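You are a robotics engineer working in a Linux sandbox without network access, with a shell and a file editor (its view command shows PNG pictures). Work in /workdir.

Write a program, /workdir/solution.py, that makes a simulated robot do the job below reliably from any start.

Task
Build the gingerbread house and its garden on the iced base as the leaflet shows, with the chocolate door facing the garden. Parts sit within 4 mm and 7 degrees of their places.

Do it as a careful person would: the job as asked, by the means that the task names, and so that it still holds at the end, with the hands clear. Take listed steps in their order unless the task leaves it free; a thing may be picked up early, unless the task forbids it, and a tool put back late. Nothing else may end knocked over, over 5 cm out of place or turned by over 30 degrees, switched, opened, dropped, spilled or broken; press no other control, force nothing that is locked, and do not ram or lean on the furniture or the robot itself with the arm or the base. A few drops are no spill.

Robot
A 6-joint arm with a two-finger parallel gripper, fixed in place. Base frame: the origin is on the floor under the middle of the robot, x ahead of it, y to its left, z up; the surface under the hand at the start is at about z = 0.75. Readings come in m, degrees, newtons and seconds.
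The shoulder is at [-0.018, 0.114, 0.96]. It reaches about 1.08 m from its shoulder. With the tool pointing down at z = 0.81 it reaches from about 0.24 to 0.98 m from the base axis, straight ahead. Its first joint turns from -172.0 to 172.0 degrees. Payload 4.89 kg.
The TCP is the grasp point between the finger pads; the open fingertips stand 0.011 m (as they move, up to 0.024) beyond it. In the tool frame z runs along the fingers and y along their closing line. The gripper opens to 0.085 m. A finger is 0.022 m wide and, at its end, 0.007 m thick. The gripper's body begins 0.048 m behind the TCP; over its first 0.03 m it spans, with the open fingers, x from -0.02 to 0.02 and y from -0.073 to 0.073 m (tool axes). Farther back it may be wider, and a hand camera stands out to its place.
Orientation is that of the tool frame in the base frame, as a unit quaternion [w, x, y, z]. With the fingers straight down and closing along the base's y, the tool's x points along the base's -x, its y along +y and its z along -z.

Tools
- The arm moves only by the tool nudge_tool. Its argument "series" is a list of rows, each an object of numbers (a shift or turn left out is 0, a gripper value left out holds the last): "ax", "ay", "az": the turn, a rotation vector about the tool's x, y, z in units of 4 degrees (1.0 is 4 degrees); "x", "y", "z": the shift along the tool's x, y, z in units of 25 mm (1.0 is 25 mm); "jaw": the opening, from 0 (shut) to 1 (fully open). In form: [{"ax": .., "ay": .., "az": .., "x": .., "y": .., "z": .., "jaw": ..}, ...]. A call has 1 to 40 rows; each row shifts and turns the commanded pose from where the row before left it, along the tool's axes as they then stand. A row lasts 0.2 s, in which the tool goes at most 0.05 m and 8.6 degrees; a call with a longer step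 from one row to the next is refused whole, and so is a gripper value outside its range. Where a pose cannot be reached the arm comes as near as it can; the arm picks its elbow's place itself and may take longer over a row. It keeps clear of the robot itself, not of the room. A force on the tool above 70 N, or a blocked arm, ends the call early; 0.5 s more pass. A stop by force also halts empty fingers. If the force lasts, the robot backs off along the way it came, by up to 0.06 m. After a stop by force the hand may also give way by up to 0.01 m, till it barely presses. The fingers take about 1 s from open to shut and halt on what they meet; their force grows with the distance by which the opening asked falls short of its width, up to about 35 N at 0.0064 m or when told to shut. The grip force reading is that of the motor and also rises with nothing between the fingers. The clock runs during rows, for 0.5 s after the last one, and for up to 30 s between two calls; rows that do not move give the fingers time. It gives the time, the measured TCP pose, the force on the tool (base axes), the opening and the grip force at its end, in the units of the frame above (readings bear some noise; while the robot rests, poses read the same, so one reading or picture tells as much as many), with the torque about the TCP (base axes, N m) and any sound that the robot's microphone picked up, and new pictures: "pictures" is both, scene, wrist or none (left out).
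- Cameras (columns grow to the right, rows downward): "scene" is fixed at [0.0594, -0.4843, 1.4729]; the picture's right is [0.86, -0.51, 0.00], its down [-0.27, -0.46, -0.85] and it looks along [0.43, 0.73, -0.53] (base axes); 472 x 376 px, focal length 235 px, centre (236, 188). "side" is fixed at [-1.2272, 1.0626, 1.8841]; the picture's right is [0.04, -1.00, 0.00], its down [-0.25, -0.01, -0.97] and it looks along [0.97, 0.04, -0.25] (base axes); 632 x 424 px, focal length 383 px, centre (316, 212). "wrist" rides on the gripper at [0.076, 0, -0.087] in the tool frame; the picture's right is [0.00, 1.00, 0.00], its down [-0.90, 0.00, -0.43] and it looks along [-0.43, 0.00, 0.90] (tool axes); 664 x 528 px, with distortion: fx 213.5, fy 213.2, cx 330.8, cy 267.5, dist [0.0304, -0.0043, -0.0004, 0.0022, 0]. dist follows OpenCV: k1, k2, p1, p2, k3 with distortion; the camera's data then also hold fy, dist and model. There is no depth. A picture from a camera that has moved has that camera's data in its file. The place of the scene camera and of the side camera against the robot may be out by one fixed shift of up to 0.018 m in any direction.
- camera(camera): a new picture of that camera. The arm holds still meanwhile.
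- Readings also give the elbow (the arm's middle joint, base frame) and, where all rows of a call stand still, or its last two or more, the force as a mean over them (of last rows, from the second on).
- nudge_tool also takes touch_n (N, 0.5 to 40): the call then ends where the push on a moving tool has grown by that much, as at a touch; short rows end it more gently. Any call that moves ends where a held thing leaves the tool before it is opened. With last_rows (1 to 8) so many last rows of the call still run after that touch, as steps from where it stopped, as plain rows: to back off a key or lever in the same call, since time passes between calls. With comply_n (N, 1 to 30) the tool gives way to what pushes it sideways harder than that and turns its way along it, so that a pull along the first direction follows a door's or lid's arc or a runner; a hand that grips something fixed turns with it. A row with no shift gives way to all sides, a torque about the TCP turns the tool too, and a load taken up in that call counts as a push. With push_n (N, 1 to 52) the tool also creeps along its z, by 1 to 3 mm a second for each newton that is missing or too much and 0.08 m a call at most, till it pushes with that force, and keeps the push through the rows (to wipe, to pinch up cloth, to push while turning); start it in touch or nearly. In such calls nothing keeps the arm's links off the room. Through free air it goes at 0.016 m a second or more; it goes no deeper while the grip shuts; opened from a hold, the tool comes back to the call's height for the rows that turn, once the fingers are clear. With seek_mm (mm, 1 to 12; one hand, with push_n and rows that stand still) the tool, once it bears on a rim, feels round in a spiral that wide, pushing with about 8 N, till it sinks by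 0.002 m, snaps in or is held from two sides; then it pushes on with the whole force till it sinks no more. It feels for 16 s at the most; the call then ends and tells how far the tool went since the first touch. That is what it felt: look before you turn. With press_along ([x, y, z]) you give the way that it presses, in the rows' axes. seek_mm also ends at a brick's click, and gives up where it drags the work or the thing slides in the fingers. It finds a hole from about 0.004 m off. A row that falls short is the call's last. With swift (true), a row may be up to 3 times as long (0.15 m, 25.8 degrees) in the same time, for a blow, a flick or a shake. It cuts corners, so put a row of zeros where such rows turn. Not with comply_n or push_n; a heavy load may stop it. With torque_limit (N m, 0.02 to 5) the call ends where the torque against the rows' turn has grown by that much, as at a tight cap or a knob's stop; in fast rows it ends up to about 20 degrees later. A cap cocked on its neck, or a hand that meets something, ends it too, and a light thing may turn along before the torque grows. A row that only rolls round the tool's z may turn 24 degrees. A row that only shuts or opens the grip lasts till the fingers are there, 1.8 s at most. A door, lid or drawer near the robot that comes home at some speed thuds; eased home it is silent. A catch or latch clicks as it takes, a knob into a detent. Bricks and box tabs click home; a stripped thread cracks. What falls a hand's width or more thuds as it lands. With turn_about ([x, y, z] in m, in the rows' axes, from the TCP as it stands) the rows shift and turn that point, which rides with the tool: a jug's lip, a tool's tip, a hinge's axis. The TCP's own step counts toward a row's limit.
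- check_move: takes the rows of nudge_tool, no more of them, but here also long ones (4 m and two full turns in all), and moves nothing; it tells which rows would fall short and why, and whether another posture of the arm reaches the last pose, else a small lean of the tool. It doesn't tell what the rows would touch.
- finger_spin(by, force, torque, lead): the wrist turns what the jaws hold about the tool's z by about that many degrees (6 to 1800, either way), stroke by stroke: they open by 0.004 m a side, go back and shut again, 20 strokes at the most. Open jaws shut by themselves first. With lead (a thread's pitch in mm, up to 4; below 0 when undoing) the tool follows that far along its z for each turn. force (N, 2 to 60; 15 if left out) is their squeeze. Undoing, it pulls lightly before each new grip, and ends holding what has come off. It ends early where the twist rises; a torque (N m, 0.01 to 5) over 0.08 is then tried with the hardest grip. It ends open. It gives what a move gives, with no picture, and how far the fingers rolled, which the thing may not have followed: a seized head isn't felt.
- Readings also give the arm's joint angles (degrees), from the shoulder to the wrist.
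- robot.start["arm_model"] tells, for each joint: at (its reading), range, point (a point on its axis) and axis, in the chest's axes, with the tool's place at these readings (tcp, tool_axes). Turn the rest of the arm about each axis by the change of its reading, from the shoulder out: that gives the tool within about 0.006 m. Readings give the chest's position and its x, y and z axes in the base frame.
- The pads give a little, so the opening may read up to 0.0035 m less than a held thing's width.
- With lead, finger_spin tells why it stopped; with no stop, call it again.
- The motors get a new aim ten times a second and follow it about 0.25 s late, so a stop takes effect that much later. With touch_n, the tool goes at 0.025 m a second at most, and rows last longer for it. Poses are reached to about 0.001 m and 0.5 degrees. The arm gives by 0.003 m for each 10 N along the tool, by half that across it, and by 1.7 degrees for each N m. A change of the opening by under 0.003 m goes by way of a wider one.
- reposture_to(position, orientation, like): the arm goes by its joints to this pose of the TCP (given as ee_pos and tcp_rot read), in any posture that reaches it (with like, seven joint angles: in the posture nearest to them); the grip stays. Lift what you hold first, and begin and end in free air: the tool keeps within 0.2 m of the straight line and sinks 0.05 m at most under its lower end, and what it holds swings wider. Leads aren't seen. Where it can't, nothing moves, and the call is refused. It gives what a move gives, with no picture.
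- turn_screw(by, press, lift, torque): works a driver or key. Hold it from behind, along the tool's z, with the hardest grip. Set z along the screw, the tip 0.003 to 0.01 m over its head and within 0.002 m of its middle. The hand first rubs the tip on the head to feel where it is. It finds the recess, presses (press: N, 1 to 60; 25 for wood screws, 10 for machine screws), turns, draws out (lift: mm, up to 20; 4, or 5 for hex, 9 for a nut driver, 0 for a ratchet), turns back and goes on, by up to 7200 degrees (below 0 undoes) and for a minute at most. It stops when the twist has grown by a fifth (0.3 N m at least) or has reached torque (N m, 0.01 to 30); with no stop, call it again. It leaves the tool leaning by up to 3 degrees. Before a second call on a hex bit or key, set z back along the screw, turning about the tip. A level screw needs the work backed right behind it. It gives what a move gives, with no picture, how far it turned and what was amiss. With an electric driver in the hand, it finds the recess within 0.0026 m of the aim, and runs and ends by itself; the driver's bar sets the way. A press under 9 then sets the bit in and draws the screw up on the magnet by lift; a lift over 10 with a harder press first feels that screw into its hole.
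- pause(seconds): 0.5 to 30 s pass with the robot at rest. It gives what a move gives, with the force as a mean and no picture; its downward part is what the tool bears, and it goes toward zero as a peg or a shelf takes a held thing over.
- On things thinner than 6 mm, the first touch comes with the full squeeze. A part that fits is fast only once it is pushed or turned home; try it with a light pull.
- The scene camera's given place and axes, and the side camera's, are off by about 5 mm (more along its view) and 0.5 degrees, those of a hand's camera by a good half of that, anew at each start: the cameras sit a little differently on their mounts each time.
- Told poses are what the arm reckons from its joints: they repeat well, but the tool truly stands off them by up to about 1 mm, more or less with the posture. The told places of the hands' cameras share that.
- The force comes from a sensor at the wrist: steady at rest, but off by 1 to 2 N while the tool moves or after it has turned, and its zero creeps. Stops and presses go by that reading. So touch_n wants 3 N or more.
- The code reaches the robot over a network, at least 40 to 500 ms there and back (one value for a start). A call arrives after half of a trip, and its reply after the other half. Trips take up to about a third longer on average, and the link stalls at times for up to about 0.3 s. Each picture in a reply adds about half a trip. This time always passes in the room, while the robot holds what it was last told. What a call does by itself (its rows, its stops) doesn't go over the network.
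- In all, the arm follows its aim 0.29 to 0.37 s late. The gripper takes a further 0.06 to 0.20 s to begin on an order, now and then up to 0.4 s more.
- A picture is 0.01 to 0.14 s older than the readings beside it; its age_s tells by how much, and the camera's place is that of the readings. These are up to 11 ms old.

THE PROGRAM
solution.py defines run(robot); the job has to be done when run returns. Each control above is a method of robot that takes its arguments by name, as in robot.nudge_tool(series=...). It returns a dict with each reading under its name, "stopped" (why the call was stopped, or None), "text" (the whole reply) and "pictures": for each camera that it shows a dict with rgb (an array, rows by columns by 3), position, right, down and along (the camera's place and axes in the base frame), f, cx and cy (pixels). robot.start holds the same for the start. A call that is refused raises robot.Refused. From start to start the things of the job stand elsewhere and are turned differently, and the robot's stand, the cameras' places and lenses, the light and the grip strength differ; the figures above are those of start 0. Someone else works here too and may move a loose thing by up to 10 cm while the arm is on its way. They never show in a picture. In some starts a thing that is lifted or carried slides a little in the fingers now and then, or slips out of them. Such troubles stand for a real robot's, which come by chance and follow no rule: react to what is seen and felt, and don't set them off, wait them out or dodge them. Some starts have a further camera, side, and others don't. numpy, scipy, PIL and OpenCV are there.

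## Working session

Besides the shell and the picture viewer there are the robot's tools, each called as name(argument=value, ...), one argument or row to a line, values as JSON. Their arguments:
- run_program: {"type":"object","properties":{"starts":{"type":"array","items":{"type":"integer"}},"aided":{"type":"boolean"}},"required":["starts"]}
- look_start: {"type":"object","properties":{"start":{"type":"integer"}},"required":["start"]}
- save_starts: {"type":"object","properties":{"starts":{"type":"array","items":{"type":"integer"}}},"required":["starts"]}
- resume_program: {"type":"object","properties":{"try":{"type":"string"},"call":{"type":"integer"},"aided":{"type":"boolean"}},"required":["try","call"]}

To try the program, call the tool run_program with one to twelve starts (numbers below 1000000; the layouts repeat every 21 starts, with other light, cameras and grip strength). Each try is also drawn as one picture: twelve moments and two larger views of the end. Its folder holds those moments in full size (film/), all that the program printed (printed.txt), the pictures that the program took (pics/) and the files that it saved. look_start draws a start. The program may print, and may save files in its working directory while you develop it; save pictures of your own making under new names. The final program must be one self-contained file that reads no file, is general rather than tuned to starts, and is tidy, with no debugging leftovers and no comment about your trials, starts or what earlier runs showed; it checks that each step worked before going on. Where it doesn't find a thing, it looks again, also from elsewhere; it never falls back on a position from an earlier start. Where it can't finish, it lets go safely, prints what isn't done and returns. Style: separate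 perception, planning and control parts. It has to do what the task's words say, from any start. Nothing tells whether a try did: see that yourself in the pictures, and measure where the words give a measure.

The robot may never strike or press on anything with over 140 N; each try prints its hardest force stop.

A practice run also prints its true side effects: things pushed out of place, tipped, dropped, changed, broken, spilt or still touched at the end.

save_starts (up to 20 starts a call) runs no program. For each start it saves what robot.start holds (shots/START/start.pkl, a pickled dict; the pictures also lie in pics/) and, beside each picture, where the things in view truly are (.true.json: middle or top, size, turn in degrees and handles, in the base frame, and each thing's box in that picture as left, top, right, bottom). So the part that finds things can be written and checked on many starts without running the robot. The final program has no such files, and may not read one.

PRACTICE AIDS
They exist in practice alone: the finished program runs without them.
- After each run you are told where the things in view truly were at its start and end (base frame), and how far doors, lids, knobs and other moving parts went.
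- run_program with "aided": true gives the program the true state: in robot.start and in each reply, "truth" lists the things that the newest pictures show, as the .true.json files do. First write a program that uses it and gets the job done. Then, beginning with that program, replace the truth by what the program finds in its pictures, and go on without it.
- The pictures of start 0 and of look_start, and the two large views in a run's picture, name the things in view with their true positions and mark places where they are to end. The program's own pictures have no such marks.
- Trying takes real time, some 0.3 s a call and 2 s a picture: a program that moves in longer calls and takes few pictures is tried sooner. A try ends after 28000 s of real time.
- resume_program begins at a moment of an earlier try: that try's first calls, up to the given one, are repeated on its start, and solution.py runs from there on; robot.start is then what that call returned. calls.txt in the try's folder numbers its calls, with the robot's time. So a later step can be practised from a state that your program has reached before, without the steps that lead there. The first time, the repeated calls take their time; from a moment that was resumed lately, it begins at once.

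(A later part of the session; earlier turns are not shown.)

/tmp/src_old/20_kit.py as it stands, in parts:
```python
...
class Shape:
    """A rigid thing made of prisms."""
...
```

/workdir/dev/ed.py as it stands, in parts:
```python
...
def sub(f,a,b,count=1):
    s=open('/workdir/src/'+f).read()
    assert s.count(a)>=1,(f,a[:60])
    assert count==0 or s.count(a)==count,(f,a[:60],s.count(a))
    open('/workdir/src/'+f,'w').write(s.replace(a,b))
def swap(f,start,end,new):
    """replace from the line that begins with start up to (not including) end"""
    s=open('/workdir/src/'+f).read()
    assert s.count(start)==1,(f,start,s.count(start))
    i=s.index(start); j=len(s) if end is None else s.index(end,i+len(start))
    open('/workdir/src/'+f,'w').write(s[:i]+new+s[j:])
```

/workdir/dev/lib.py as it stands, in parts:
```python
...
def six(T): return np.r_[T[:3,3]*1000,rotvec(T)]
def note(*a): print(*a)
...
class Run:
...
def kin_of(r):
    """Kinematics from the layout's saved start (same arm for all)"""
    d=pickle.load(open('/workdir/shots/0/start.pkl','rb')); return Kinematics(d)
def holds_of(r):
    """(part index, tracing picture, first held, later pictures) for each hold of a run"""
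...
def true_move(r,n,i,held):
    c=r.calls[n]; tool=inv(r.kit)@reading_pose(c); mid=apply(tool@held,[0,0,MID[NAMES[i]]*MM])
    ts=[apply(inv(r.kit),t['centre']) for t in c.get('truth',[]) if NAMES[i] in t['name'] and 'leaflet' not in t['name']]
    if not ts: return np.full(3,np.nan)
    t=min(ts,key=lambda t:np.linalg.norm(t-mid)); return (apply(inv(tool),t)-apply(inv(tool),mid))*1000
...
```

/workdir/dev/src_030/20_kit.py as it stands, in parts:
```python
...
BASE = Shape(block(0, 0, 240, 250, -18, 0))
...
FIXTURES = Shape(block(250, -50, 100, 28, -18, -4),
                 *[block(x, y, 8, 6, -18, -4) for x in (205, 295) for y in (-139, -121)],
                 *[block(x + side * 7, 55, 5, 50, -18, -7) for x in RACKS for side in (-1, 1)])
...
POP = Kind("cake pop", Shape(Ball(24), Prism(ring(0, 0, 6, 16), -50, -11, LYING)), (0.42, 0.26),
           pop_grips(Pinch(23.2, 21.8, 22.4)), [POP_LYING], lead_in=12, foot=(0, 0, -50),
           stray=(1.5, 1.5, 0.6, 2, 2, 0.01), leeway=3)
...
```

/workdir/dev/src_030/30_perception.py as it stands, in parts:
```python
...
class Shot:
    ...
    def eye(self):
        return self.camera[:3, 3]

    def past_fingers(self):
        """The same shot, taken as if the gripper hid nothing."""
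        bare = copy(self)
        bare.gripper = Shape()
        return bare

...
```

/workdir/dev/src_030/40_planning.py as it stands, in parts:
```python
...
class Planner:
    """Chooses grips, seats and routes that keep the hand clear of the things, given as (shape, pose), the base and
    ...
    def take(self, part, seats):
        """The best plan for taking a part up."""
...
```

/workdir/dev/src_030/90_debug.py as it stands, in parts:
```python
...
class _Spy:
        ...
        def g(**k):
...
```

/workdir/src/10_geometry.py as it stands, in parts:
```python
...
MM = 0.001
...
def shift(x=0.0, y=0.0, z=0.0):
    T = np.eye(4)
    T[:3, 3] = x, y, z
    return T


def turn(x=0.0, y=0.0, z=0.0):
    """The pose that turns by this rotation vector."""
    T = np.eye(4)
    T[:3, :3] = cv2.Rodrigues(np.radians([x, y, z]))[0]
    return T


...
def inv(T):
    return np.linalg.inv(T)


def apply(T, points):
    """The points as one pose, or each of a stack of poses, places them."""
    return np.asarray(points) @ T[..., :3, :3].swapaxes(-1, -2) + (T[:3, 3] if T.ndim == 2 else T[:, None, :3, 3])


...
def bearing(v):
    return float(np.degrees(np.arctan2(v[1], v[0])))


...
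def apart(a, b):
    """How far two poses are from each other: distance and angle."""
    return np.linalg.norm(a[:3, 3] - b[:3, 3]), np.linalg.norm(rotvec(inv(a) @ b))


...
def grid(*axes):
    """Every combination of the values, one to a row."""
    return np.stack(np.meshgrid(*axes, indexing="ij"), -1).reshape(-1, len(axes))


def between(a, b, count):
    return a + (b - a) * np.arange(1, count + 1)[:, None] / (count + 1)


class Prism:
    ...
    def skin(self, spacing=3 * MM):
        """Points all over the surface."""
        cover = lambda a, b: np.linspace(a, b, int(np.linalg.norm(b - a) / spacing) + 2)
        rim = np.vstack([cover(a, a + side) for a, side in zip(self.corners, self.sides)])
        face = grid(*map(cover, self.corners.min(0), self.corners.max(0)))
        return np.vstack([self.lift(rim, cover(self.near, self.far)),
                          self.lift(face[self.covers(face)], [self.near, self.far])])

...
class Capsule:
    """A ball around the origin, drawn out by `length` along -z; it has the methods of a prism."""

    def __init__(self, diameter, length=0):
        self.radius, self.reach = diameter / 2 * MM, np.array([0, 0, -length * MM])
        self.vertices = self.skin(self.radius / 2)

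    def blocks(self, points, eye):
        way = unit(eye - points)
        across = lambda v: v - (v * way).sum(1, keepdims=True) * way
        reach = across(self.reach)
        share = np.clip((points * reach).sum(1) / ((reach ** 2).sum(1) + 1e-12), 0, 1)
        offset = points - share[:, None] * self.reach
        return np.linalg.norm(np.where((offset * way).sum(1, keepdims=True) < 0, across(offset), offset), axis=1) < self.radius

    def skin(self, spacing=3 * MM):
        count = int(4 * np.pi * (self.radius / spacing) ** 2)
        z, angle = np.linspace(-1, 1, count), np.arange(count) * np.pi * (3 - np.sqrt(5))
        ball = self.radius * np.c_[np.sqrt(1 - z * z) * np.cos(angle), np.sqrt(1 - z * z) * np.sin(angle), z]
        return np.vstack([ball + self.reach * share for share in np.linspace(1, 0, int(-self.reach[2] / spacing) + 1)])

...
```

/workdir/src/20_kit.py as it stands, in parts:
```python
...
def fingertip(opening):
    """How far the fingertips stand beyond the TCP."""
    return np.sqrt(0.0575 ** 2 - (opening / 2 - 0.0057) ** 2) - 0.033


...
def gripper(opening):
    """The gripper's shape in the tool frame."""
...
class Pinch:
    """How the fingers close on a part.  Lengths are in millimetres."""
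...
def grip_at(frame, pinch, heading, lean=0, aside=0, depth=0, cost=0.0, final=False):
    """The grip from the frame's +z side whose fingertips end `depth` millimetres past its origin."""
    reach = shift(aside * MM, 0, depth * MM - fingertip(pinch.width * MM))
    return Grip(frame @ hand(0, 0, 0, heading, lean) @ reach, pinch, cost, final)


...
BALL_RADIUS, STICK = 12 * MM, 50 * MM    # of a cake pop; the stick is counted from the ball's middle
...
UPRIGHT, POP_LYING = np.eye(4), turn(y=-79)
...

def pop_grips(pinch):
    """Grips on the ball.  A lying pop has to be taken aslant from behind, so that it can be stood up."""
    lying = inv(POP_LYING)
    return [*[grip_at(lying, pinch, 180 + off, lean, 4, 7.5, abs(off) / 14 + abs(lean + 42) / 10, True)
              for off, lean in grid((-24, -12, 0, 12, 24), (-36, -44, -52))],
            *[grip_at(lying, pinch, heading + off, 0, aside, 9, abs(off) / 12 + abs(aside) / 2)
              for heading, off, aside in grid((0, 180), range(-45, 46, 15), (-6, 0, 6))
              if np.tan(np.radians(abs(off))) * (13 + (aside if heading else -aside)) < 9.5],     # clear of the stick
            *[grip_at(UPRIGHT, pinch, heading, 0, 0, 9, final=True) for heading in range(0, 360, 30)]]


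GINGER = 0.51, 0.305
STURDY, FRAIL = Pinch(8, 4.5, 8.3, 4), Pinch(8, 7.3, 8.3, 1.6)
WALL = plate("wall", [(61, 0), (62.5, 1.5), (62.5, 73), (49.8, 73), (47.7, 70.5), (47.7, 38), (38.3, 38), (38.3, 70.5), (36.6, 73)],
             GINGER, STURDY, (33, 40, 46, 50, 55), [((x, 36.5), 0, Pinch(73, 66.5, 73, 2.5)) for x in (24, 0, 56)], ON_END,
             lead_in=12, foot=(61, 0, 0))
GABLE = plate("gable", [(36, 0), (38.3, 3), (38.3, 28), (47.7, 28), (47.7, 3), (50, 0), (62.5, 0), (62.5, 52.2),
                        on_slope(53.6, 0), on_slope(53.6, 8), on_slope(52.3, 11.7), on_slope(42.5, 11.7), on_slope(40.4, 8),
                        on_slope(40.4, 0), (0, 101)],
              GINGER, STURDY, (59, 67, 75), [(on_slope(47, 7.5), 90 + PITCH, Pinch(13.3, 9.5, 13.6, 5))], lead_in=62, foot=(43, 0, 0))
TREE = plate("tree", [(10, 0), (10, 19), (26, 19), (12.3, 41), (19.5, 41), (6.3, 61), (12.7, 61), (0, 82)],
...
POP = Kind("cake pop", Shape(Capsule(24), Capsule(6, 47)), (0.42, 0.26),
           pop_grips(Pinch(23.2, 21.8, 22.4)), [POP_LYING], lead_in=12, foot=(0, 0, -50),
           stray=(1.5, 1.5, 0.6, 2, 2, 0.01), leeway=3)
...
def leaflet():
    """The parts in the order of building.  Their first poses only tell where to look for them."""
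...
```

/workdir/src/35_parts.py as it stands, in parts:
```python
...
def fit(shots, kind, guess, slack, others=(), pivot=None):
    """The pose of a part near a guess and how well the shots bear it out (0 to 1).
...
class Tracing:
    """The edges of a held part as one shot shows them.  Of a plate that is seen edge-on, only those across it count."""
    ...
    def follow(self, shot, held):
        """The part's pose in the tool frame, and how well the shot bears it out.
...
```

```bash
cd /workdir/dev; cat > /tmp/t.py <<'E'
from lib import *
def follow_pop(shot, held, others, verbose=False):
    shot, pose = shot.past_fingers(), shot.tool @ held
    best = held, fit([shot], POP, pose, [0.01] * 6, others)[1]; log=[best[1]]
    for way in (held[:3, 2], shot.tool[2, :3]):
        def pv(w): return shot.tool @ shift(*held[:3, 3]) @ turn(y=bearing(w[[2, 0]]))
        slid, support = fit([shot], POP, pose, (0.2, 0.2, 4, 4, 0.5, 0.01), others, pv(way)) if way is not None and len(log)==1 else fit([shot], POP, shot.tool@best[0], (0.2, 0.2, 4, 0.5, 0.5, 0.01), others, pv(way))
        log.append(support)
        if support > best[1] + 0.08:
            best = inv(shot.tool) @ slid, support
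    return best+(log,)
for k,st in ((30,112),(30,113),(30,114),(30,115),(30,116),(30,117),(29,108),(29,106),(28,107)):
    r=Run(k,st)
    for i,n0,held0,ns in holds_of(r):
        if i not in (9,10): continue
        held=held0; line=f'{k} {st} #{n0} '; lo=1
        for n in ns[:14]:
            sh=r.shot(n)
            if sh.tool[2,3]>0.09 or r.calls[n]['width']>0.024: break
            h,s,log=follow_pop(sh,held,[(BASE,np.eye(4)),(FIXTURES,np.eye(4))]); lo=min(lo,s)
            e=true_move(r,n,i,h)
            if h is not held or np.linalg.norm(e)>2.2: line+=f"\n    {n} {np.array(log)} ball {(h-held)[:3,3]*1000} sw {apart(h,held)[1]:.1f} err {e}"
            held=h
            if s<0.3: break
        print(line,'| min %.2f'%lo,'end',e)
E
time python3 - < /tmp/t.py | sed 's/  */ /g'
```

```text
30 112 #257 
 258 [ 0.46 0.76 0.87] ball [-1.94 0.13 3.12] sw 2.9 err [ 1.30 -1.01 -2.61]
 259 [ 0.90 0.97 0.93] ball [ 0.00 0.00 0.00] sw 0.0 err [ 1.16 -0.24 -2.82]
 260 [ 0.86 0.91 0.88] ball [ 0.00 0.00 0.00] sw 0.0 err [ 1.83 -0.09 -2.31]
 261 [ 0.84 0.90 0.87] ball [ 0.00 0.00 0.00] sw 0.0 err [ 0.95 -0.75 -1.96]
 262 [ 0.76 0.92 0.89] ball [-0.39 0.11 -0.41] sw 0.5 err [ 1.84 -0.25 -1.41]
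 263 [ 0.87 0.86 0.87] ball [ 0.00 0.00 0.00] sw 0.0 err [ 1.90 -0.88 -1.82]
 270 [ 0.30 0.85 0.85] ball [-3.02 0.10 -3.26] sw 0.8 err [ 2.11 -0.53 -1.82]
 271 [ 0.25 0.92 0.93] ball [ 1.09 -0.02 1.12] sw 3.1 err [ 1.92 -0.17 -1.91]
 275 [ 0.25 0.89 0.88] ball [-2.65 0.06 -2.86] sw 0.7 err [ 2.30 -0.45 -1.77]
 276 [ 0.83 0.91 0.91] ball [ 0.20 -0.03 0.19] sw 0.8 err [ 2.17 -0.08 -2.18]
 281 [ 0.26 0.84 0.83] ball [-3.83 -0.03 -4.07] sw 0.3 err [ 1.97 -0.57 -1.06]
 282 [ 0.54 0.80 0.80] ball [ 1.57 -0.05 1.69] sw 0.7 err [ 1.25 -0.86 -0.40] | min 0.80 end [ 1.25 -0.86 -0.40]
30 112 #299 
 300 [ 0.35 0.42 0.35] ball [ 0.00 0.00 0.00] sw 0.0 err [-2.36 21.96 -3.20]
 301 [ 0.19 0.45 0.49] ball [ 1.03 -0.06 1.56] sw 7.4 err [-3.01 24.23 -3.07]
 302 [ 0.30 0.36 0.30] ball [ 0.00 0.00 0.00] sw 0.0 err [-3.00 24.75 -3.66] | min 0.30 end [-3.00 24.75 -3.66]
30 113 #258 
 259 [ 0.77 0.86 0.88] ball [ 0.05 -0.05 0.07] sw 0.6 err [ 1.08 -0.77 -0.15] | min 0.83 end [ 1.02 -0.49 -0.54]
30 113 #275 
 276 [ 0.25 0.53 0.69] ball [-3.69 0.03 4.83] sw 1.6 err [ 4.20 0.32 -3.85]
 277 [ 0.65 0.67 0.71] ball [ 0.00 0.00 0.00] sw 0.0 err [ 3.97 -0.33 -4.33]
 278 [ 0.09 0.09 0.09] ball [ 0.00 0.00 0.00] sw 0.0 err [-22.02 12.10 31.30] | min 0.09 end [-22.02 12.10 31.30]
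30 113 #293 
 294 [ 0.58 0.66 0.74] ball [ 0.43 0.09 0.51] sw 1.8 err [ 0.00 0.18 -0.19]
 295 [ 0.80 0.90 0.91] ball [-0.44 -0.00 -0.42] sw 0.4 err [ 0.56 -0.37 -0.71]
 298 [ 0.37 0.86 0.88] ball [ 0.62 0.12 0.66] sw 1.4 err [ 0.11 -0.46 0.09]
 299 [ 0.57 0.83 0.82] ball [ 1.74 -0.01 1.84] sw 1.5 err [-0.08 -0.68 0.28]
 303 [ 0.20 0.89 0.89] ball [-3.23 -0.02 -3.45] sw 0.9 err [ 0.60 -0.61 -0.45]
 304 [ 0.43 0.93 0.93] ball [ 1.03 -0.02 1.03] sw 2.3 err [ 0.78 -0.71 -0.54]
 307 [ 0.19 0.94 0.94] ball [-3.80 -0.06 -4.03] sw 1.3 err [ 0.15 -0.34 0.36]
 308 [ 0.49 0.91 0.91] ball [ 0.45 -0.01 0.42] sw 1.5 err [ 0.63 -0.96 0.57]
 312 [ 0.19 0.82 0.83] ball [-3.62 -0.02 -3.82] sw 1.1 err [ 0.45 -0.98 0.66]
 313 [ 0.57 0.85 0.85] ball [ 0.59 0.01 0.58] sw 1.4 err [ 0.90 -0.82 -0.18] | min 0.65 end [ 0.90 -0.82 -0.18]
30 113 #328 
 329 [ 0.18 0.17 0.32] ball [-6.29 0.40 8.86] sw 0.2 err [-0.43 -0.08 1.89] | min 0.32 end [-0.43 -0.08 1.89]
30 113 #340 
 341 [ 0.51 0.56 0.74] ball [-3.72 -0.01 5.02] sw 0.0 err [ 3.91 0.73 -4.91]
 342 [ 0.67 0.69 0.70] ball [ 0.00 0.00 0.00] sw 0.0 err [ 3.57 0.22 -4.82]
 343 [ 0.80 0.81 0.80] ball [ 0.00 0.00 0.00] sw 0.0 err [ 3.71 0.44 -5.18]
 344 [ 0.62 0.76 0.75] ball [-0.07 0.09 -0.05] sw 0.8 err [ 3.37 -0.11 -4.62]
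 345 [ 0.78 0.67 0.71] ball [ 0.00 0.00 0.00] sw 0.0 err [ 3.81 -1.03 -4.82]
 346 [ 0.70 0.70 0.71] ball [ 0.00 0.00 0.00] sw 0.0 err [ 4.06 -0.48 -5.66]
 347 [ 0.73 0.81 0.82] ball [-0.37 0.07 -0.39] sw 0.5 err [ 4.08 -0.63 -4.22]
 353 [ 0.32 0.79 0.74] ball [ 1.51 0.04 1.58] sw 1.3 err [ 4.25 -1.03 -3.95]
 354 [ 0.53 0.78 0.78] ball [-1.54 0.05 -1.61] sw 0.2 err [ 4.21 -1.01 -4.01] | min 0.67 end [ 4.21 -1.01 -4.01]
30 113 #369 
 370 [ 0.37 0.74 0.87] ball [-2.19 0.08 3.94] sw 0.8 err [ 2.13 -0.41 -2.93]
 371 [ 0.84 0.86 0.86] ball [ 0.00 0.00 0.00] sw 0.0 err [ 2.40 -0.63 -3.08]
 372 [ 0.84 0.88 0.87] ball [ 0.00 0.00 0.00] sw 0.0 err [ 3.26 -0.92 -2.92] | min 0.84 end [ 3.26 -0.92 -2.92]
30 113 #383 
 384 [ 0.69 0.85 0.84] ball [ 0.43 -0.07 0.67] sw 0.2 err [ 0.76 -0.16 0.46]
 397 [ 0.63 0.77 0.77] ball [-0.36 0.08 -0.48] sw 0.1 err [ 0.61 -0.60 -0.18] | min 0.74 end [ 0.61 -0.60 -0.18]
30 114 #248 
 249 [ 0.65 0.78 0.89] ball [-1.57 -0.03 2.89] sw 1.0 err [ 1.69 0.32 -2.44]
 250 [ 0.78 0.84 0.80] ball [ 0.00 0.00 0.00] sw 0.0 err [ 2.25 -0.69 -2.47]
 251 [ 0.97 0.97 0.97] ball [ 0.00 0.00 0.00] sw 0.0 err [ 1.98 -0.25 -2.11]
 252 [ 0.85 0.85 0.84] ball [ 0.00 0.00 0.00] sw 0.0 err [ 2.21 -0.24 -1.90]
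 253 [ 0.70 0.76 0.76] ball [ 0.00 0.00 0.00] sw 0.0 err [ 1.86 -0.49 -2.01] | min 0.70 end [ 1.86 -0.49 -2.01]
30 114 #268 
 269 [ 0.36 0.45 0.57] ball [-3.92 0.02 3.66] sw 0.9 err [ 0.76 -0.84 -0.81]
 270 [ 0.71 0.68 0.81] ball [-2.79 -0.03 4.19] sw 0.2 err [ 4.04 -0.16 -4.98]
 271 [ 0.76 0.86 0.87] ball [ 0.03 0.10 0.07] sw 0.5 err [ 4.16 -0.26 -4.72]
 272 [ 0.91 0.71 0.93] ball [ 0.00 0.00 0.00] sw 0.0 err [ 3.80 0.23 -5.15]
 273 [ 0.79 0.82 0.85] ball [ 0.00 0.00 0.00] sw 0.0 err [ 3.99 -0.15 -5.52]
 274 [ 0.76 0.90 0.90] ball [-0.42 0.01 -0.61] sw 0.4 err [ 4.95 0.01 -4.39]
 278 [ 0.73 0.84 0.84] ball [-2.02 -0.04 -2.81] sw 0.6 err [10.00 0.09 -8.94]
 279 [ 0.00 0.01 0.02] ball [ 0.00 0.00 0.00] sw 0.0 err [ 47.40 -15.29 2.60] | min 0.00 end [ 47.40 -15.29 2.60]
30 115 #251 
 252 [ 0.54 0.80 0.77] ball [ 0.01 0.01 0.04] sw 1.1 err [-0.17 -0.67 0.48]
 253 [ 0.29 0.40 0.40] ball [ 4.08 -0.08 4.25] sw 12.1 err [ 4.12 -3.92 24.13] | min 0.40 end [ 4.12 -3.92 24.13]
30 115 #277 
 278 [ 0.61 0.68 0.80] ball [-2.70 -0.10 3.74] sw 0.1 err [ 2.16 -0.08 -2.86]
 279 [ 0.71 0.77 0.72] ball [ 0.00 0.00 0.00] sw 0.0 err [ 2.35 -0.47 -3.24]
 280 [ 0.69 0.82 0.86] ball [-0.28 -0.01 -0.25] sw 0.3 err [ 2.30 0.03 -2.31]
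 281 [ 0.74 0.74 0.74] ball [ 0.00 0.00 0.00] sw 0.0 err [ 3.07 0.91 -3.13]
 282 [ 0.75 0.79 0.77] ball [ 0.00 0.00 0.00] sw 0.0 err [ 3.13 0.89 -2.77]
 283 [ 0.80 0.78 0.78] ball [ 0.00 0.00 0.00] sw 0.0 err [ 3.48 0.06 -2.72]
 285 [ 0.81 0.78 0.79] ball [ 0.00 0.00 0.00] sw 0.0 err [ 3.14 0.28 -2.96]
 286 [ 0.76 0.73 0.73] ball [ 0.00 0.00 0.00] sw 0.0 err [ 3.24 0.07 -2.77] | min 0.71 end [ 3.24 0.07 -2.77]
30 115 #295 
 298 [ 0.32 0.43 0.42] ball [-0.92 -0.02 0.24] sw 2.1 err [ 2.16 0.53 0.20]
 299 [ 0.20 0.43 0.38] ball [-0.86 -0.05 0.26] sw 3.0 err [ 3.00 1.69 -0.45]
 300 [ 0.38 0.38 0.45] ball [ 0.00 0.00 0.00] sw 0.0 err [ 2.87 1.46 -0.40] | min 0.38 end [ 2.87 1.46 -0.40]
30 115 #311 
 320 [ 0.59 0.69 0.69] ball [-0.38 -0.04 -0.51] sw 0.2 err [ 0.59 0.72 0.42] | min 0.68 end [ 0.59 0.72 0.42]
30 116 #246 
 247 [ 0.42 0.82 0.88] ball [ 0.12 0.04 0.08] sw 1.0 err [-0.77 -0.75 -0.21] | min 0.82 end [ 0.67 -0.66 0.43]
30 116 #260 
 261 [ 0.40 0.47 0.57] ball [-3.63 -0.04 2.85] sw 0.1 err [-0.47 -0.30 0.44]
 262 [ 0.64 0.63 0.83] ball [-3.30 0.05 5.68] sw 0.1 err [ 1.97 -0.68 -4.70]
 263 [ 0.67 0.77 0.78] ball [-0.31 -0.00 -0.54] sw 0.1 err [ 2.04 -0.12 -4.94]
 264 [ 0.74 0.80 0.81] ball [ 0.00 0.00 0.00] sw 0.0 err [ 2.23 -0.08 -3.99]
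 265 [ 0.77 0.81 0.81] ball [ 0.00 0.00 0.00] sw 0.0 err [ 1.93 -0.07 -4.85]
 268 [ 0.00 0.00 0.00] ball [ 0.00 0.00 0.00] sw 0.0 err [38.37 10.18 -4.42] | min 0.00 end [38.37 10.18 -4.42]
30 117 #313 
 314 [ 0.41 0.42 0.49] ball [-0.02 0.22 6.92] sw 0.1 err [ 0.62 -0.17 1.10]
 315 [ 0.00 0.00 0.00] ball [ 0.00 0.00 0.00] sw 0.0 err [ 8.49 28.50 12.31] | min 0.00 end [ 8.49 28.50 12.31]
30 117 #332 
 333 [ 0.74 0.72 0.82] ball [-3.19 0.10 4.77] sw 0.1 err [ 3.95 0.01 -4.00]
 334 [ 0.85 0.91 0.88] ball [ 0.00 0.00 0.00] sw 0.0 err [ 4.33 0.18 -4.05]
 335 [ 0.79 0.83 0.81] ball [ 0.00 0.00 0.00] sw 0.0 err [ 4.02 0.18 -4.55]
 336 [ 0.62 0.76 0.76] ball [-0.44 0.00 -0.47] sw 0.2 err [ 4.16 0.06 -4.31]
 337 [ 0.85 0.84 0.83] ball [ 0.00 0.00 0.00] sw 0.0 err [ 4.68 -0.37 -3.27]
 339 [ 0.88 0.86 0.85] ball [ 0.00 0.00 0.00] sw 0.0 err [ 4.56 -0.30 -3.05]
 340 [ 0.65 0.85 0.84] ball [-0.46 -0.03 -0.48] sw 0.2 err [ 4.45 0.18 -4.10] | min 0.76 end [ 4.45 0.18 -4.10]
30 117 #349 
 350 [ 0.32 0.34 0.41] ball [ 0.06 0.02 1.31] sw 0.0 err [ 0.01 -0.05 -1.43]
 351 [ 0.24 0.49 0.51] ball [-1.08 -0.05 0.28] sw 1.3 err [ 1.40 -0.43 -1.63]
 352 [ 0.37 0.56 0.56] ball [ 0.22 -0.08 -0.02] sw 2.7 err [ 1.69 -1.19 -1.81] | min 0.41 end [ 1.69 -1.19 -1.81]
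30 117 #364 
 366 [ 0.80 0.79 0.91] ball [-3.62 0.10 6.32] sw 0.1 err [ 4.17 0.42 -6.09]
 367 [ 0.77 0.88 0.88] ball [-0.29 0.13 -0.40] sw 0.2 err [ 4.45 0.54 -5.08]
 368 [ 0.63 0.79 0.78] ball [-0.45 -0.03 -0.63] sw 0.1 err [ 4.97 -0.15 -5.24]
 369 [ 0.79 0.77 0.77] ball [ 0.00 0.00 0.00] sw 0.0 err [ 5.18 0.09 -5.25]
 372 [ 0.86 0.85 0.85] ball [ 0.00 0.00 0.00] sw 0.0 err [ 4.82 0.03 -5.62]
 373 [ 0.79 0.76 0.80] ball [ 0.00 0.00 0.00] sw 0.0 err [ 5.22 -0.11 -5.05] | min 0.54 end [ 5.22 -0.11 -5.05]
30 117 #522 
 528 [ 0.57 0.70 0.65] ball [-0.03 -0.11 0.65] sw 0.1 err [ 1.29 -0.11 0.15]
 529 [ 0.64 0.76 0.83] ball [-0.04 -0.21 0.06] sw 0.9 err [ 0.56 0.70 -0.00] | min 0.59 end [ 0.56 0.70 -0.00]
30 117 #553 | min 0.54 end [ 0.45 0.44 0.85]
29 108 #215 
 216 [ 0.66 0.75 0.78] ball [ 0.25 -0.01 0.40] sw 0.3 err [ 1.80 -0.63 -0.25]
 218 [ 0.73 0.72 0.96] ball [-3.70 0.01 4.39] sw 0.0 err [ 5.26 -0.69 -5.05]
 219 [ 0.96 0.93 0.90] ball [ 0.00 0.00 0.00] sw 0.0 err [ 4.65 -0.31 -4.97]
 220 [ 0.96 0.94 0.91] ball [ 0.00 0.00 0.00] sw 0.0 err [ 5.12 -0.65 -5.27] | min 0.70 end [ 5.12 -0.65 -5.27]
29 108 #230 
 231 [ 0.73 0.82 0.92] ball [-1.72 0.07 2.85] sw 0.2 err [ 2.25 -0.80 -2.67]
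 232 [ 0.86 0.88 0.88] ball [ 0.00 0.00 0.00] sw 0.0 err [ 3.62 -0.33 -2.36]
 233 [ 0.77 0.79 0.80] ball [ 0.00 0.00 0.00] sw 0.0 err [ 2.89 -0.87 -2.80]
 234 [ 0.87 0.90 0.90] ball [ 0.00 0.00 0.00] sw 0.0 err [ 2.78 0.41 -2.49]
 235 [ 0.79 0.85 0.83] ball [ 0.00 0.00 0.00] sw 0.0 err [ 2.46 0.87 -2.13]
 236 [ 0.80 0.84 0.86] ball [ 0.00 0.00 0.00] sw 0.0 err [ 2.58 1.27 -2.97]
 237 [ 0.88 0.83 0.81] ball [ 0.00 0.00 0.00] sw 0.0 err [ 2.31 0.91 -2.53]
 239 [ 0.90 0.84 0.83] ball [ 0.00 0.00 0.00] sw 0.0 err [ 1.23 1.14 -2.46]
 240 [ 0.80 0.79 0.77] ball [ 0.00 0.00 0.00] sw 0.0 err [ 1.17 0.46 -3.71] | min 0.77 end [ 1.17 0.46 -3.71]
29 108 #247 
 255 [ 0.39 0.53 0.53] ball [ 0.01 0.05 6.03] sw 0.9 err [-0.67 0.39 -6.73]
 256 [ 0.55 0.54 0.53] ball [ 0.00 0.00 0.00] sw 0.0 err [-0.75 0.67 -7.33] | min 0.53 end [-0.75 0.67 -7.33]
29 106 #310 
 311 [ 0.46 0.78 0.77] ball [-0.63 -0.07 -0.13] sw 2.3 err [ 0.03 -0.74 -0.15]
 312 [ 0.72 0.82 0.82] ball [ 0.29 -0.09 0.12] sw 0.0 err [-0.71 -0.62 -0.16] | min 0.71 end [ 0.02 -0.56 -0.19]
29 106 #327 
 329 [ 0.65 0.75 0.89] ball [-2.66 0.04 4.41] sw 0.0 err [ 3.52 -0.29 -3.88]
 330 [ 0.87 0.89 0.91] ball [ 0.00 0.00 0.00] sw 0.0 err [ 3.16 0.09 -3.09]
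 331 [ 0.72 0.84 0.87] ball [ 0.07 -0.06 0.13] sw 0.5 err [ 2.74 0.75 -3.73]
 332 [ 0.84 0.64 0.85] ball [ 0.00 0.00 0.00] sw 0.0 err [ 3.04 0.10 -3.73]
 333 [ 0.72 0.78 0.81] ball [ 0.07 0.13 0.12] sw 0.4 err [ 2.74 0.24 -4.04]
 334 [ 0.75 0.76 0.77] ball [ 0.00 0.00 0.00] sw 0.0 err [ 2.77 -0.13 -4.19]
 335 [ 0.74 0.78 0.78] ball [ 0.00 0.00 0.00] sw 0.0 err [ 3.28 -0.54 -3.82]
 339 [ 0.75 0.85 0.84] ball [-0.64 -0.00 -0.88] sw 0.3 err [ 3.45 -0.31 -2.65]
 340 [ 0.71 0.84 0.83] ball [-0.78 -0.02 -1.06] sw 0.2 err [ 3.66 -0.46 -2.65] | min 0.67 end [ 3.66 -0.46 -2.65]
29 106 #347 
 348 [ 0.57 0.70 0.68] ball [ 0.08 -0.05 0.13] sw 0.8 err [ 0.19 0.55 0.84]
 349 [ 0.66 0.78 0.80] ball [ 0.18 -0.04 0.29] sw 0.3 err [-0.49 0.08 0.43]
 351 [ 0.60 0.75 0.75] ball [-0.45 -0.03 -0.56] sw 0.1 err [ 0.52 0.29 0.75]
 354 [ 0.66 0.74 0.74] ball [ 0.20 0.02 0.26] sw 0.0 err [ 0.86 -0.39 0.37]
 355 [ 0.53 0.71 0.71] ball [-0.51 -0.01 -0.71] sw 0.1 err [ 0.45 -0.41 0.27] | min 0.62 end [ 0.45 -0.41 0.27]
28 107 #66 
 67 [ 0.44 0.75 0.75] ball [-0.07 0.02 0.03] sw 1.7 err [ 0.37 0.75 0.33]
 69 [ 0.61 0.70 0.71] ball [-0.49 -0.04 -0.08] sw 0.6 err [ 0.27 0.47 -0.54]
 70 [ 0.72 0.73 0.80] ball [-0.10 0.16 0.85] sw 0.2 err [ 0.55 0.63 -0.83]
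 72 [ 0.73 0.83 0.82] ball [ 0.06 0.02 0.07] sw 0.6 err [ 0.41 -0.19 -1.42] | min 0.70 end [ 0.41 -0.19 -1.42]
28 107 #83 
 84 [ 0.69 0.72 0.80] ball [-1.94 0.19 2.21] sw 0.1 err [ 2.23 -0.39 -2.07]
 85 [ 0.88 0.86 0.93] ball [ 0.00 0.00 0.00] sw 0.0 err [ 2.85 0.02 -2.34]
 86 [ 0.62 0.65 0.58] ball [ 0.00 0.00 0.00] sw 0.0 err [ 2.47 -0.09 -1.93]
 87 [ 0.67 0.56 0.67] ball [ 0.00 0.00 0.00] sw 0.0 err [ 2.12 0.24 -2.14]
 88 [ 0.75 0.76 0.77] ball [ 0.00 0.00 0.00] sw 0.0 err [ 1.93 -0.08 -2.16]
 89 [ 0.69 0.73 0.71] ball [ 0.00 0.00 0.00] sw 0.0 err [ 1.68 -0.03 -2.22]
 90 [ 0.71 0.79 0.80] ball [-0.35 0.01 -0.45] sw 0.2 err [ 2.88 -0.25 -1.70]
 92 [ 0.82 0.82 0.81] ball [ 0.00 0.00 0.00] sw 0.0 err [ 2.41 -0.64 -2.35]
 93 [ 0.81 0.79 0.80] ball [ 0.00 0.00 0.00] sw 0.0 err [ 2.47 -0.61 -2.02] | min 0.62 end [ 2.47 -0.61 -2.02]
28 107 #100 | min 0.54 end [-0.27 0.13 -1.26]
real	3m45.646s
user	3m47.083s
sys	0m2.015s
```

```bash
cd /workdir/dev; cat > /tmp/t.py <<'E'
from ed import *
sub('10_geometry.py','''it has the methods of a prism."""

    def __init__(self, diameter, length=0):
        self.radius, self.reach = diameter / 2 * MM, np.array([0, 0, -length * MM])
        self.vertices = self.skin(self.radius / 2)
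''','''it has the methods of a prism."""

    def __init__(self, diameter, length=0):
        self.girth, self.reach = diameter / 2 * MM, np.array([0, 0, -length * MM])
        self.radius = 0.965 * self.girth         # as it looks: the very rim of a round thing does not show
        self.vertices = self.skin(self.girth / 2)
''')
sub('10_geometry.py','count = int(4 * np.pi * (self.radius / spacing) ** 2)','count = int(4 * np.pi * (self.girth / spacing) ** 2)')
sub('10_geometry.py','ball = self.radius * np.c_','ball = self.girth * np.c_')
open('/workdir/src/35_parts.py','a').write('''

def follow_pop(shot, held, others):
    """Like Tracing.follow.  A ball shows too little of its distance to be followed freely, so the accounts are: the
    pop has slid along its stick and swung sideways; it has also sunk."""
    shot = shot.past_fingers()
    best = held, fit([shot], POP, shot.tool @ held, [0.01] * 6, others)[1]
    for way, sideways, gain in ((held[:3, 2], 4, 0.08), (shot.tool[2, :3], 0.5, 0.12)):
        pivot = shot.tool @ shift(*held[:3, 3]) @ turn(y=bearing(way[[2, 0]]))
        pose, support = fit([shot], POP, shot.tool @ best[0], (0.2, 0.2, 4, sideways, 0.5, 0.01), others, pivot)
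        note("   follow", round(best[1], 2), six(inv(shot.tool @ best[0]) @ pose), round(support, 2))
        if support > best[1] + gain:
            best = inv(shot.tool) @ pose, support
    return best
''')
E
python3 - < /tmp/t.py; cat > ev_held.py <<'E'
from lib import *
import lib; lib.note=lambda *a:0
for a in sys.argv[1:]:
    k,st=map(int,a.split('/')); r=Run(k,st)
    for i,n0,held0,ns in holds_of(r):
        if i not in (9,10): continue
        held=held0; out=[]
        for n in ns[:14]:
            sh=r.shot(n)
            if sh.tool[2,3]>0.09 or r.calls[n]['width']>0.024: break
            h,s=follow_pop(sh,held,[(BASE,np.eye(4)),(FIXTURES,np.eye(4))])
            out.append('%s%.0f/%.0f'%('*'*(h is not held),s*10,np.linalg.norm(true_move(r,n,i,h)))); held=h
            if s<0.3: break
        print(a,n0,' '.join(out))
E
(python3 ev_held.py 30/112 30/113 30/114 30/115 > /tmp/o1 & python3 ev_held.py 30/116 30/117 29/108 29/106 28/107 28/109 28/111 > /tmp/o2; wait); cat /tmp/o1 /tmp/o2
```

```text
30/112 257 *9/1 10/1 9/1 9/2 *9/2 9/1 *9/1 *8/1 *9/1 *9/1 *9/2 *8/3
30/112 299 *6/22 *6/24 6/25
30/113 258 9/1 *9/1 9/2 10/2 9/1
30/113 275 *7/1 *8/1 1/45
30/113 293 *7/0 10/1 *9/1 10/1 *9/0 *8/1 8/1 8/1 *9/1 *9/1 *9/1 *9/2 *8/2 *8/1
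30/113 328 *4/5
30/113 340 7/1 6/0 7/0 6/1 7/1 8/1 7/1 *8/1 *7/1
30/113 369 *9/1 9/1 9/1
30/113 383 *9/1 9/1 8/1 8/1 *9/1 8/0 8/1
30/114 248 *10/0 9/1 10/0 8/1 7/1
30/114 268 *8/1 9/1 9/1 9/1 8/1 *9/2 7/9 0/45
30/115 251 *8/1 *4/26
30/115 277 9/1 8/1 8/1 7/1 8/1 8/1 7/1 *8/1
30/115 295 *6/1 5/1 *6/2 6/1 6/1
30/115 311 *9/0 9/1 8/1 7/1 8/0 8/0 *7/1
30/116 246 *10/1 10/1 9/1
30/116 260 *5/6 *8/2 *7/1 7/1 8/1 0/36
30/117 313 *5/11 0/35
30/117 332 *9/0 9/1 *9/1 6/0 8/1 7/1 7/1
30/117 349 *6/2 4/2 5/2
30/117 364 7/1 8/1 8/1 8/1 8/1 8/1 7/1
30/117 522 8/1 7/1 7/1 8/1
30/117 553 8/1 7/1 7/1 9/1
29/108 215 9/2 8/2 9/2 9/1 9/2
29/108 230 *10/1 9/2 8/1 10/1 8/1 8/1 8/1 8/1 8/1
29/108 247 *8/1 7/1 7/1 7/1 5/1 6/1 6/1
29/106 310 *9/1 9/1 8/1 9/1 9/1 9/1
29/106 327 *9/1 9/0 8/1 *9/1 9/0 8/1 *8/1 8/1 8/1 *8/1
29/106 347 *8/1 8/1 7/0 *9/1 8/1 8/1 *7/1
28/107 66 *9/1 9/1 8/1 9/1 9/1 9/1
28/107 83 9/0 9/1 *8/1 *8/0 8/0 *8/0 8/1 *9/1 9/1
28/107 100 9/1 *9/0 9/1 10/1 9/0 *9/1
28/109 43 *8/1 7/1 8/0
28/109 56 7/1 *8/0 *7/1 5/0 7/0 5/1 6/1 *7/1 7/1
28/109 75 *7/1 6/1 7/1
28/109 88 *9/1 9/1 *8/1 9/1 9/0 *8/1
28/111 54 *10/0 9/0 9/1 8/1 9/1 8/1 *8/1
28/111 70 9/0 9/1 9/1 8/0 8/1 8/1 *9/1
```

```bash
cd /workdir/dev; cat > /tmp/t.py <<'E'
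from ed import *
swap('20_kit.py','def pop_grips','GINGER =','''def pop_grips(pinch):
    """Grips on the ball.  They are all a little askew to the stick, because a square one holds poorly.

    A lying pop can only be stood up if it is taken aslant from behind, with its stick on the camera's side."""
    grips = [grip_at(turn(z=heading) @ turn(x=roll), pinch, 0, depth=9, final=True)
             for heading, roll in grid(range(0, 360, 30), (-13, 13))]
    bites = [(0, aside, 9, 0.5 + abs(aside) / 4) for aside in (-6, 0, 6)]
    bites += [(side * lean, -side * aside, depth, cost) for side in (-1, 1) for lean, aside, depth, cost in
              ((22, 4, 7.5, 0.8), (36, 4, 7.5, 0.6), (44, 4, 7.5, 0), (52, 4, 7.5, 1), (44, 0, 4, 9))]
    stick = between(0, np.array([0, 0, -STICK]), 25)
    for heading, side, (skew, price), (lean, aside, depth, cost) in product(
            (0, 180), (-1, 1), ((12, 0.4), (22, 0), (34, 0.8), (46, 2)), bites):
        grip = grip_at(inv(POP_LYING), pinch, heading + side * skew, lean, aside, depth, cost + price)
        x, y, z = apply(inv(grip.tool), stick).T / MM
        if not ((np.abs(x) < 13) & (np.abs(y) > 7.5) & (z < fingertip(pinch.width * MM) / MM + 2)).any():
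            grips.append(replace(grip, final=heading == 180 and grip.tool[2, 2] < -0.64 and depth > 5))
    return grips


''')
sub('20_kit.py','Pinch(23.2, 21.8, 22.4)','Pinch(23.2, 21.8, 22.5, 0.35)')
sub('35_parts.py','''    shot = shot.past_fingers()
    best = held, fit(''','''    shot = shot.past_fingers(gripper(0.026))
    best = held, fit(''')
sub('30_perception.py','''    def past_fingers(self):
        """The same shot, taken as if the gripper hid nothing."""
        bare = copy(self)
        bare.gripper = Shape()
''','''    def past_fingers(self, hiding=Shape()):
        """The same shot, taken as if the gripper hid nothing, or only as much as this shape."""
        bare = copy(self)
        bare.gripper = hiding
''')
E
python3 - < /tmp/t.py; python3 ev_held.py 30/115 30/117 28/109 > /tmp/o1 &
cat > ev_cover.py <<'E'
from lib import *
r=Run(30,113); kin=kin_of(r); kit=r.kit
print(len(POP.grips),sum(g.final for g in POP.grips))
rng=np.random.default_rng(int(sys.argv[2])); mode=sys.argv[1]
parts=leaflet()
for i,p in enumerate(parts):
    if i<9: p.pose=p.seats[0]
pop=parts[10]; pop.missing=False; parts[9].pose=parts[9].seats[0]; parts[9].missing=False
things=[(BASE,np.eye(4)),(FIXTURES,np.eye(4))]+[(p.kind.shape,p.pose) for p in parts if p is not pop]
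pl=Planner(kin,kit,things); solid=np.vstack([apply(T,s.skin) for s,T in things[1:]])
from scipy.spatial import cKDTree; tree=cKDTree(solid)
res=[]
while len(res)<int(sys.argv[3]):
    xy=rng.uniform([-100,-120],[100,-15]) if mode=='garden' else rng.uniform([-200,-190],[300,130])
    z=12 if mode=='garden' else -6
    pose=shift(*xy*MM,z*MM)@turn(z=rng.uniform(0,360))@POP_LYING; pts=apply(pose,POP.shape.skin)
    on=(np.abs(pts[:,:2])<[0.12,0.125]).all(1)
    if (mode!='garden' and on.any()) or (mode=='garden' and not on.all()) or tree.query(pts)[0].min()<0.0025: continue
    pop.pose=pose; t=time.time()
    try:
        plan=pl.take(pop,pop.seats); o='direct' if plan.rest is None else 'detour'
        if o=='detour' and plan.cost>30: o='tight'
    except Hopeless: o='NONE'; print(o,xy.round(),round(bearing(-pose[:3,2])))
    res.append((o,time.time()-t))
import collections; print(mode,collections.Counter(o for o,_ in res),np.percentile([t for _,t in res],[50,90,100]))
E
python3 ev_cover.py garden 0 50; wait; cat /tmp/o1
```

```text
172 40
NONE [ 21.00 -43.00] -164
NONE [-65.00 -29.00] -165
NONE [-40.00 -76.00] 10
NONE [ -3.00 -27.00] -24
NONE [-15.00 -55.00] -2
NONE [-17.00 -43.00] -104
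NONE [ 52.00 -66.00] -26
NONE [-31.00 -75.00] -12
NONE [-19.00 -24.00] 16
NONE [-21.00 -24.00] -158
NONE [ 16.00 -57.00] -14
NONE [ 75.00 -70.00] -31
NONE [ 42.00 -37.00] -72
NONE [-28.00 -76.00] -165
NONE [-77.00 -77.00] 0
NONE [ 69.00 -75.00] -7
NONE [ 83.00 -70.00] -49
NONE [-15.00 -58.00] 44
NONE [ 42.00 -60.00] -63
NONE [  6.00 -35.00] -1
NONE [ 43.00 -52.00] -140
garden Counter({'NONE': 21, 'direct': 18, 'detour': 6, 'tight': 5}) [ 1.92  3.94  4.90]
30/115 251 *8/1 *4/26
30/115 277 9/1 8/1 8/1 7/1 8/1 8/1 7/1 *8/1
30/115 295 *8/1 *8/1 6/1 7/0 8/0
30/115 311 *9/0 9/1 8/1 7/1 8/0 8/0 *7/1
30/117 313 *5/11 0/35
30/117 332 *9/0 9/1 *9/1 6/0 8/1 7/1 7/1
30/117 349 *7/1 *7/0 6/0
30/117 364 7/1 8/1 8/1 8/1 8/1 8/1 7/1
30/117 522 8/1 7/1 7/1 8/1
30/117 553 8/1 7/1 7/1 9/1
28/109 43 *9/1 8/1 9/1
28/109 56 7/1 *8/0 *7/1 5/0 7/0 5/1 6/1 *7/1 7/1
28/109 75 *8/1 7/1 *8/1
28/109 88 *9/1 9/1 *8/1 9/1 9/0 *8/1
```

```bash
cd /workdir; ls -la start0/pics runs/003_start0 runs/004_start0 runs/005_start0 | head -50; ls /tmp/*leaf* dev/*.png 2>/dev/null; ls runs/003_start0/pics runs/004_start0/pics | head -40 | tr '\n' ' '
```

```text
runs/003_start0:
total 8176
drwxr-xr-x  4 agent agent    4096 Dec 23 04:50 .
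drwxr-xr-x 71 agent agent    4096 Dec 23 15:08 ..
-rw-r--r--  1 agent agent 1054648 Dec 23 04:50 base.pkl
-rw-r--r--  1 agent agent     397 Jan  1  1970 calls.txt
drwxr-xr-x  2 agent agent    4096 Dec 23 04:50 film
-rw-r--r--  1 agent agent  943451 Jan  1  1970 film.png
-rw-r--r--  1 agent agent 1054648 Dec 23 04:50 leaf.pkl
-rw-r--r--  1 agent agent 1054648 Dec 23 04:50 leaf1.pkl
-rw-r--r--  1 agent agent 1054648 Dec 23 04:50 leaf2.pkl
-rw-r--r--  1 agent agent 1054648 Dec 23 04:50 left.pkl
drwxr-xr-x  2 agent agent    4096 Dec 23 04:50 pics
-rw-r--r--  1 agent agent    1912 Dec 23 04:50 printed.txt
-rw-r--r--  1 agent agent 1054648 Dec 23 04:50 right.pkl
-rw-r--r--  1 agent agent    2348 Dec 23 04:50 solution.py
-rw-r--r--  1 agent agent 1054648 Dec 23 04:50 top.pkl

runs/004_start0:
total 17760
drwxr-xr-x  4 agent agent    4096 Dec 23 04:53 .
drwxr-xr-x 71 agent agent    4096 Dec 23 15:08 ..
-rw-r--r--  1 agent agent     820 Jan  1  1970 calls.txt
-rw-r--r--  1 agent agent 1054515 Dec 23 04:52 candy.pkl
drwxr-xr-x  2 agent agent    4096 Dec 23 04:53 film
-rw-r--r--  1 agent agent 1247673 Jan  1  1970 film.png
-rw-r--r--  1 agent agent 1054648 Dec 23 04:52 gab_a.pkl
-rw-r--r--  1 agent agent 1054648 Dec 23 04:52 gab_b.pkl
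-rw-r--r--  1 agent agent 1054648 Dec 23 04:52 gab_top.pkl
-rw-r--r--  1 agent agent 1054651 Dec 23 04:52 l0.pkl
-rw-r--r--  1 agent agent 1054648 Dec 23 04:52 l1.pkl
-rw-r--r--  1 agent agent 1054645 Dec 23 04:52 l2.pkl
-rw-r--r--  1 agent agent 1054648 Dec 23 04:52 m0.pkl
-rw-r--r--  1 agent agent 1054648 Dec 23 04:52 m1.pkl
-rw-r--r--  1 agent agent 1054648 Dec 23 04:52 m2.pkl
drwxr-xr-x  2 agent agent    4096 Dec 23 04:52 pics
-rw-r--r--  1 agent agent    2339 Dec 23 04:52 printed.txt
-rw-r--r--  1 agent agent 1054648 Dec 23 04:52 roof1.pkl
-rw-r--r--  1 agent agent 1054515 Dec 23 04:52 roof2.pkl
-rw-r--r--  1 agent agent    2774 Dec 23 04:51 solution.py
-rw-r--r--  1 agent agent 1054648 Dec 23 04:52 top.pkl
-rw-r--r--  1 agent agent 1054648 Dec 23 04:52 tree.pkl
-rw-r--r--  1 agent agent 1054517 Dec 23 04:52 up.pkl
-rw-r--r--  1 agent agent 1054648 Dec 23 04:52 wall.pkl

runs/005_start0:
total 15572
drwxr-xr-x  4 agent agent    4096 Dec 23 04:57 .
drwxr-xr-x 71 agent agent    4096 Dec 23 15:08 ..
-rw-r--r--  1 agent agent 1052589 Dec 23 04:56 c0.pkl
runs/003_start0/pics: 000_scene.json 000_scene.png 000_side.json 000_side.png 000_wrist.json 000_wrist.png 003_wrist.json 003_wrist.png 007_wrist.json 007_wrist.png 010_wrist.json 010_wrist.png 014_wrist.json 014_wrist.png 018_wrist.json 018_wrist.png 021_wrist.json 021_wrist.png 025_wrist.json 025_wrist.png  runs/004_start0/pics: 000_scene.json 000_scene.png 000_side.json 000_side.png 000_wrist.json 000_wrist.png 002_wrist.json 002_wrist.png 005_wrist.json 005_wrist.png 007_wrist.json 007_wrist.png 009_wrist.json 009_wrist.png 012_wrist.json 012_wrist.png 014_wrist.json 
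```

```bash
cd /workdir; python3 -c "
import cv2
a=cv2.imread('runs/003_start0/pics/021_wrist.png'); b=cv2.imread('runs/003_start0/pics/025_wrist.png')
import numpy as np
cv2.imwrite('/tmp/a.png',cv2.resize(np.hstack([a[:400],b[:400]]),None,fx=1.3,fy=1.3,interpolation=cv2.INTER_CUBIC))"
```

```text
(no output)
```

View /tmp/a.png

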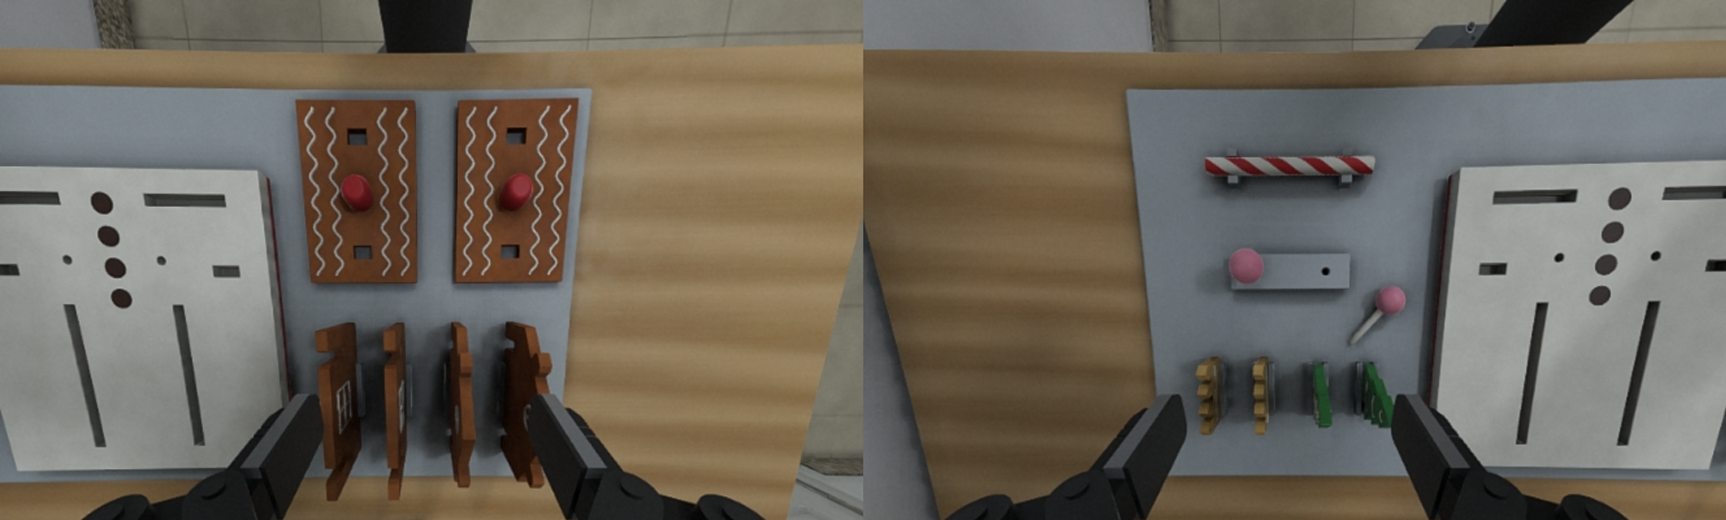

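```bash
cd /workdir; python3 -c "
import cv2
a=cv2.imread('runs/003_start0/pics/010_wrist.png'); b=cv2.imread('runs/003_start0/pics/014_wrist.png')
import numpy as np
cv2.imwrite('/tmp/a.png',cv2.resize(np.hstack([a[:400],b[:400]]),None,fx=1.3,fy=1.3,interpolation=cv2.INTER_CUBIC))"
```

```text
(no output)
```

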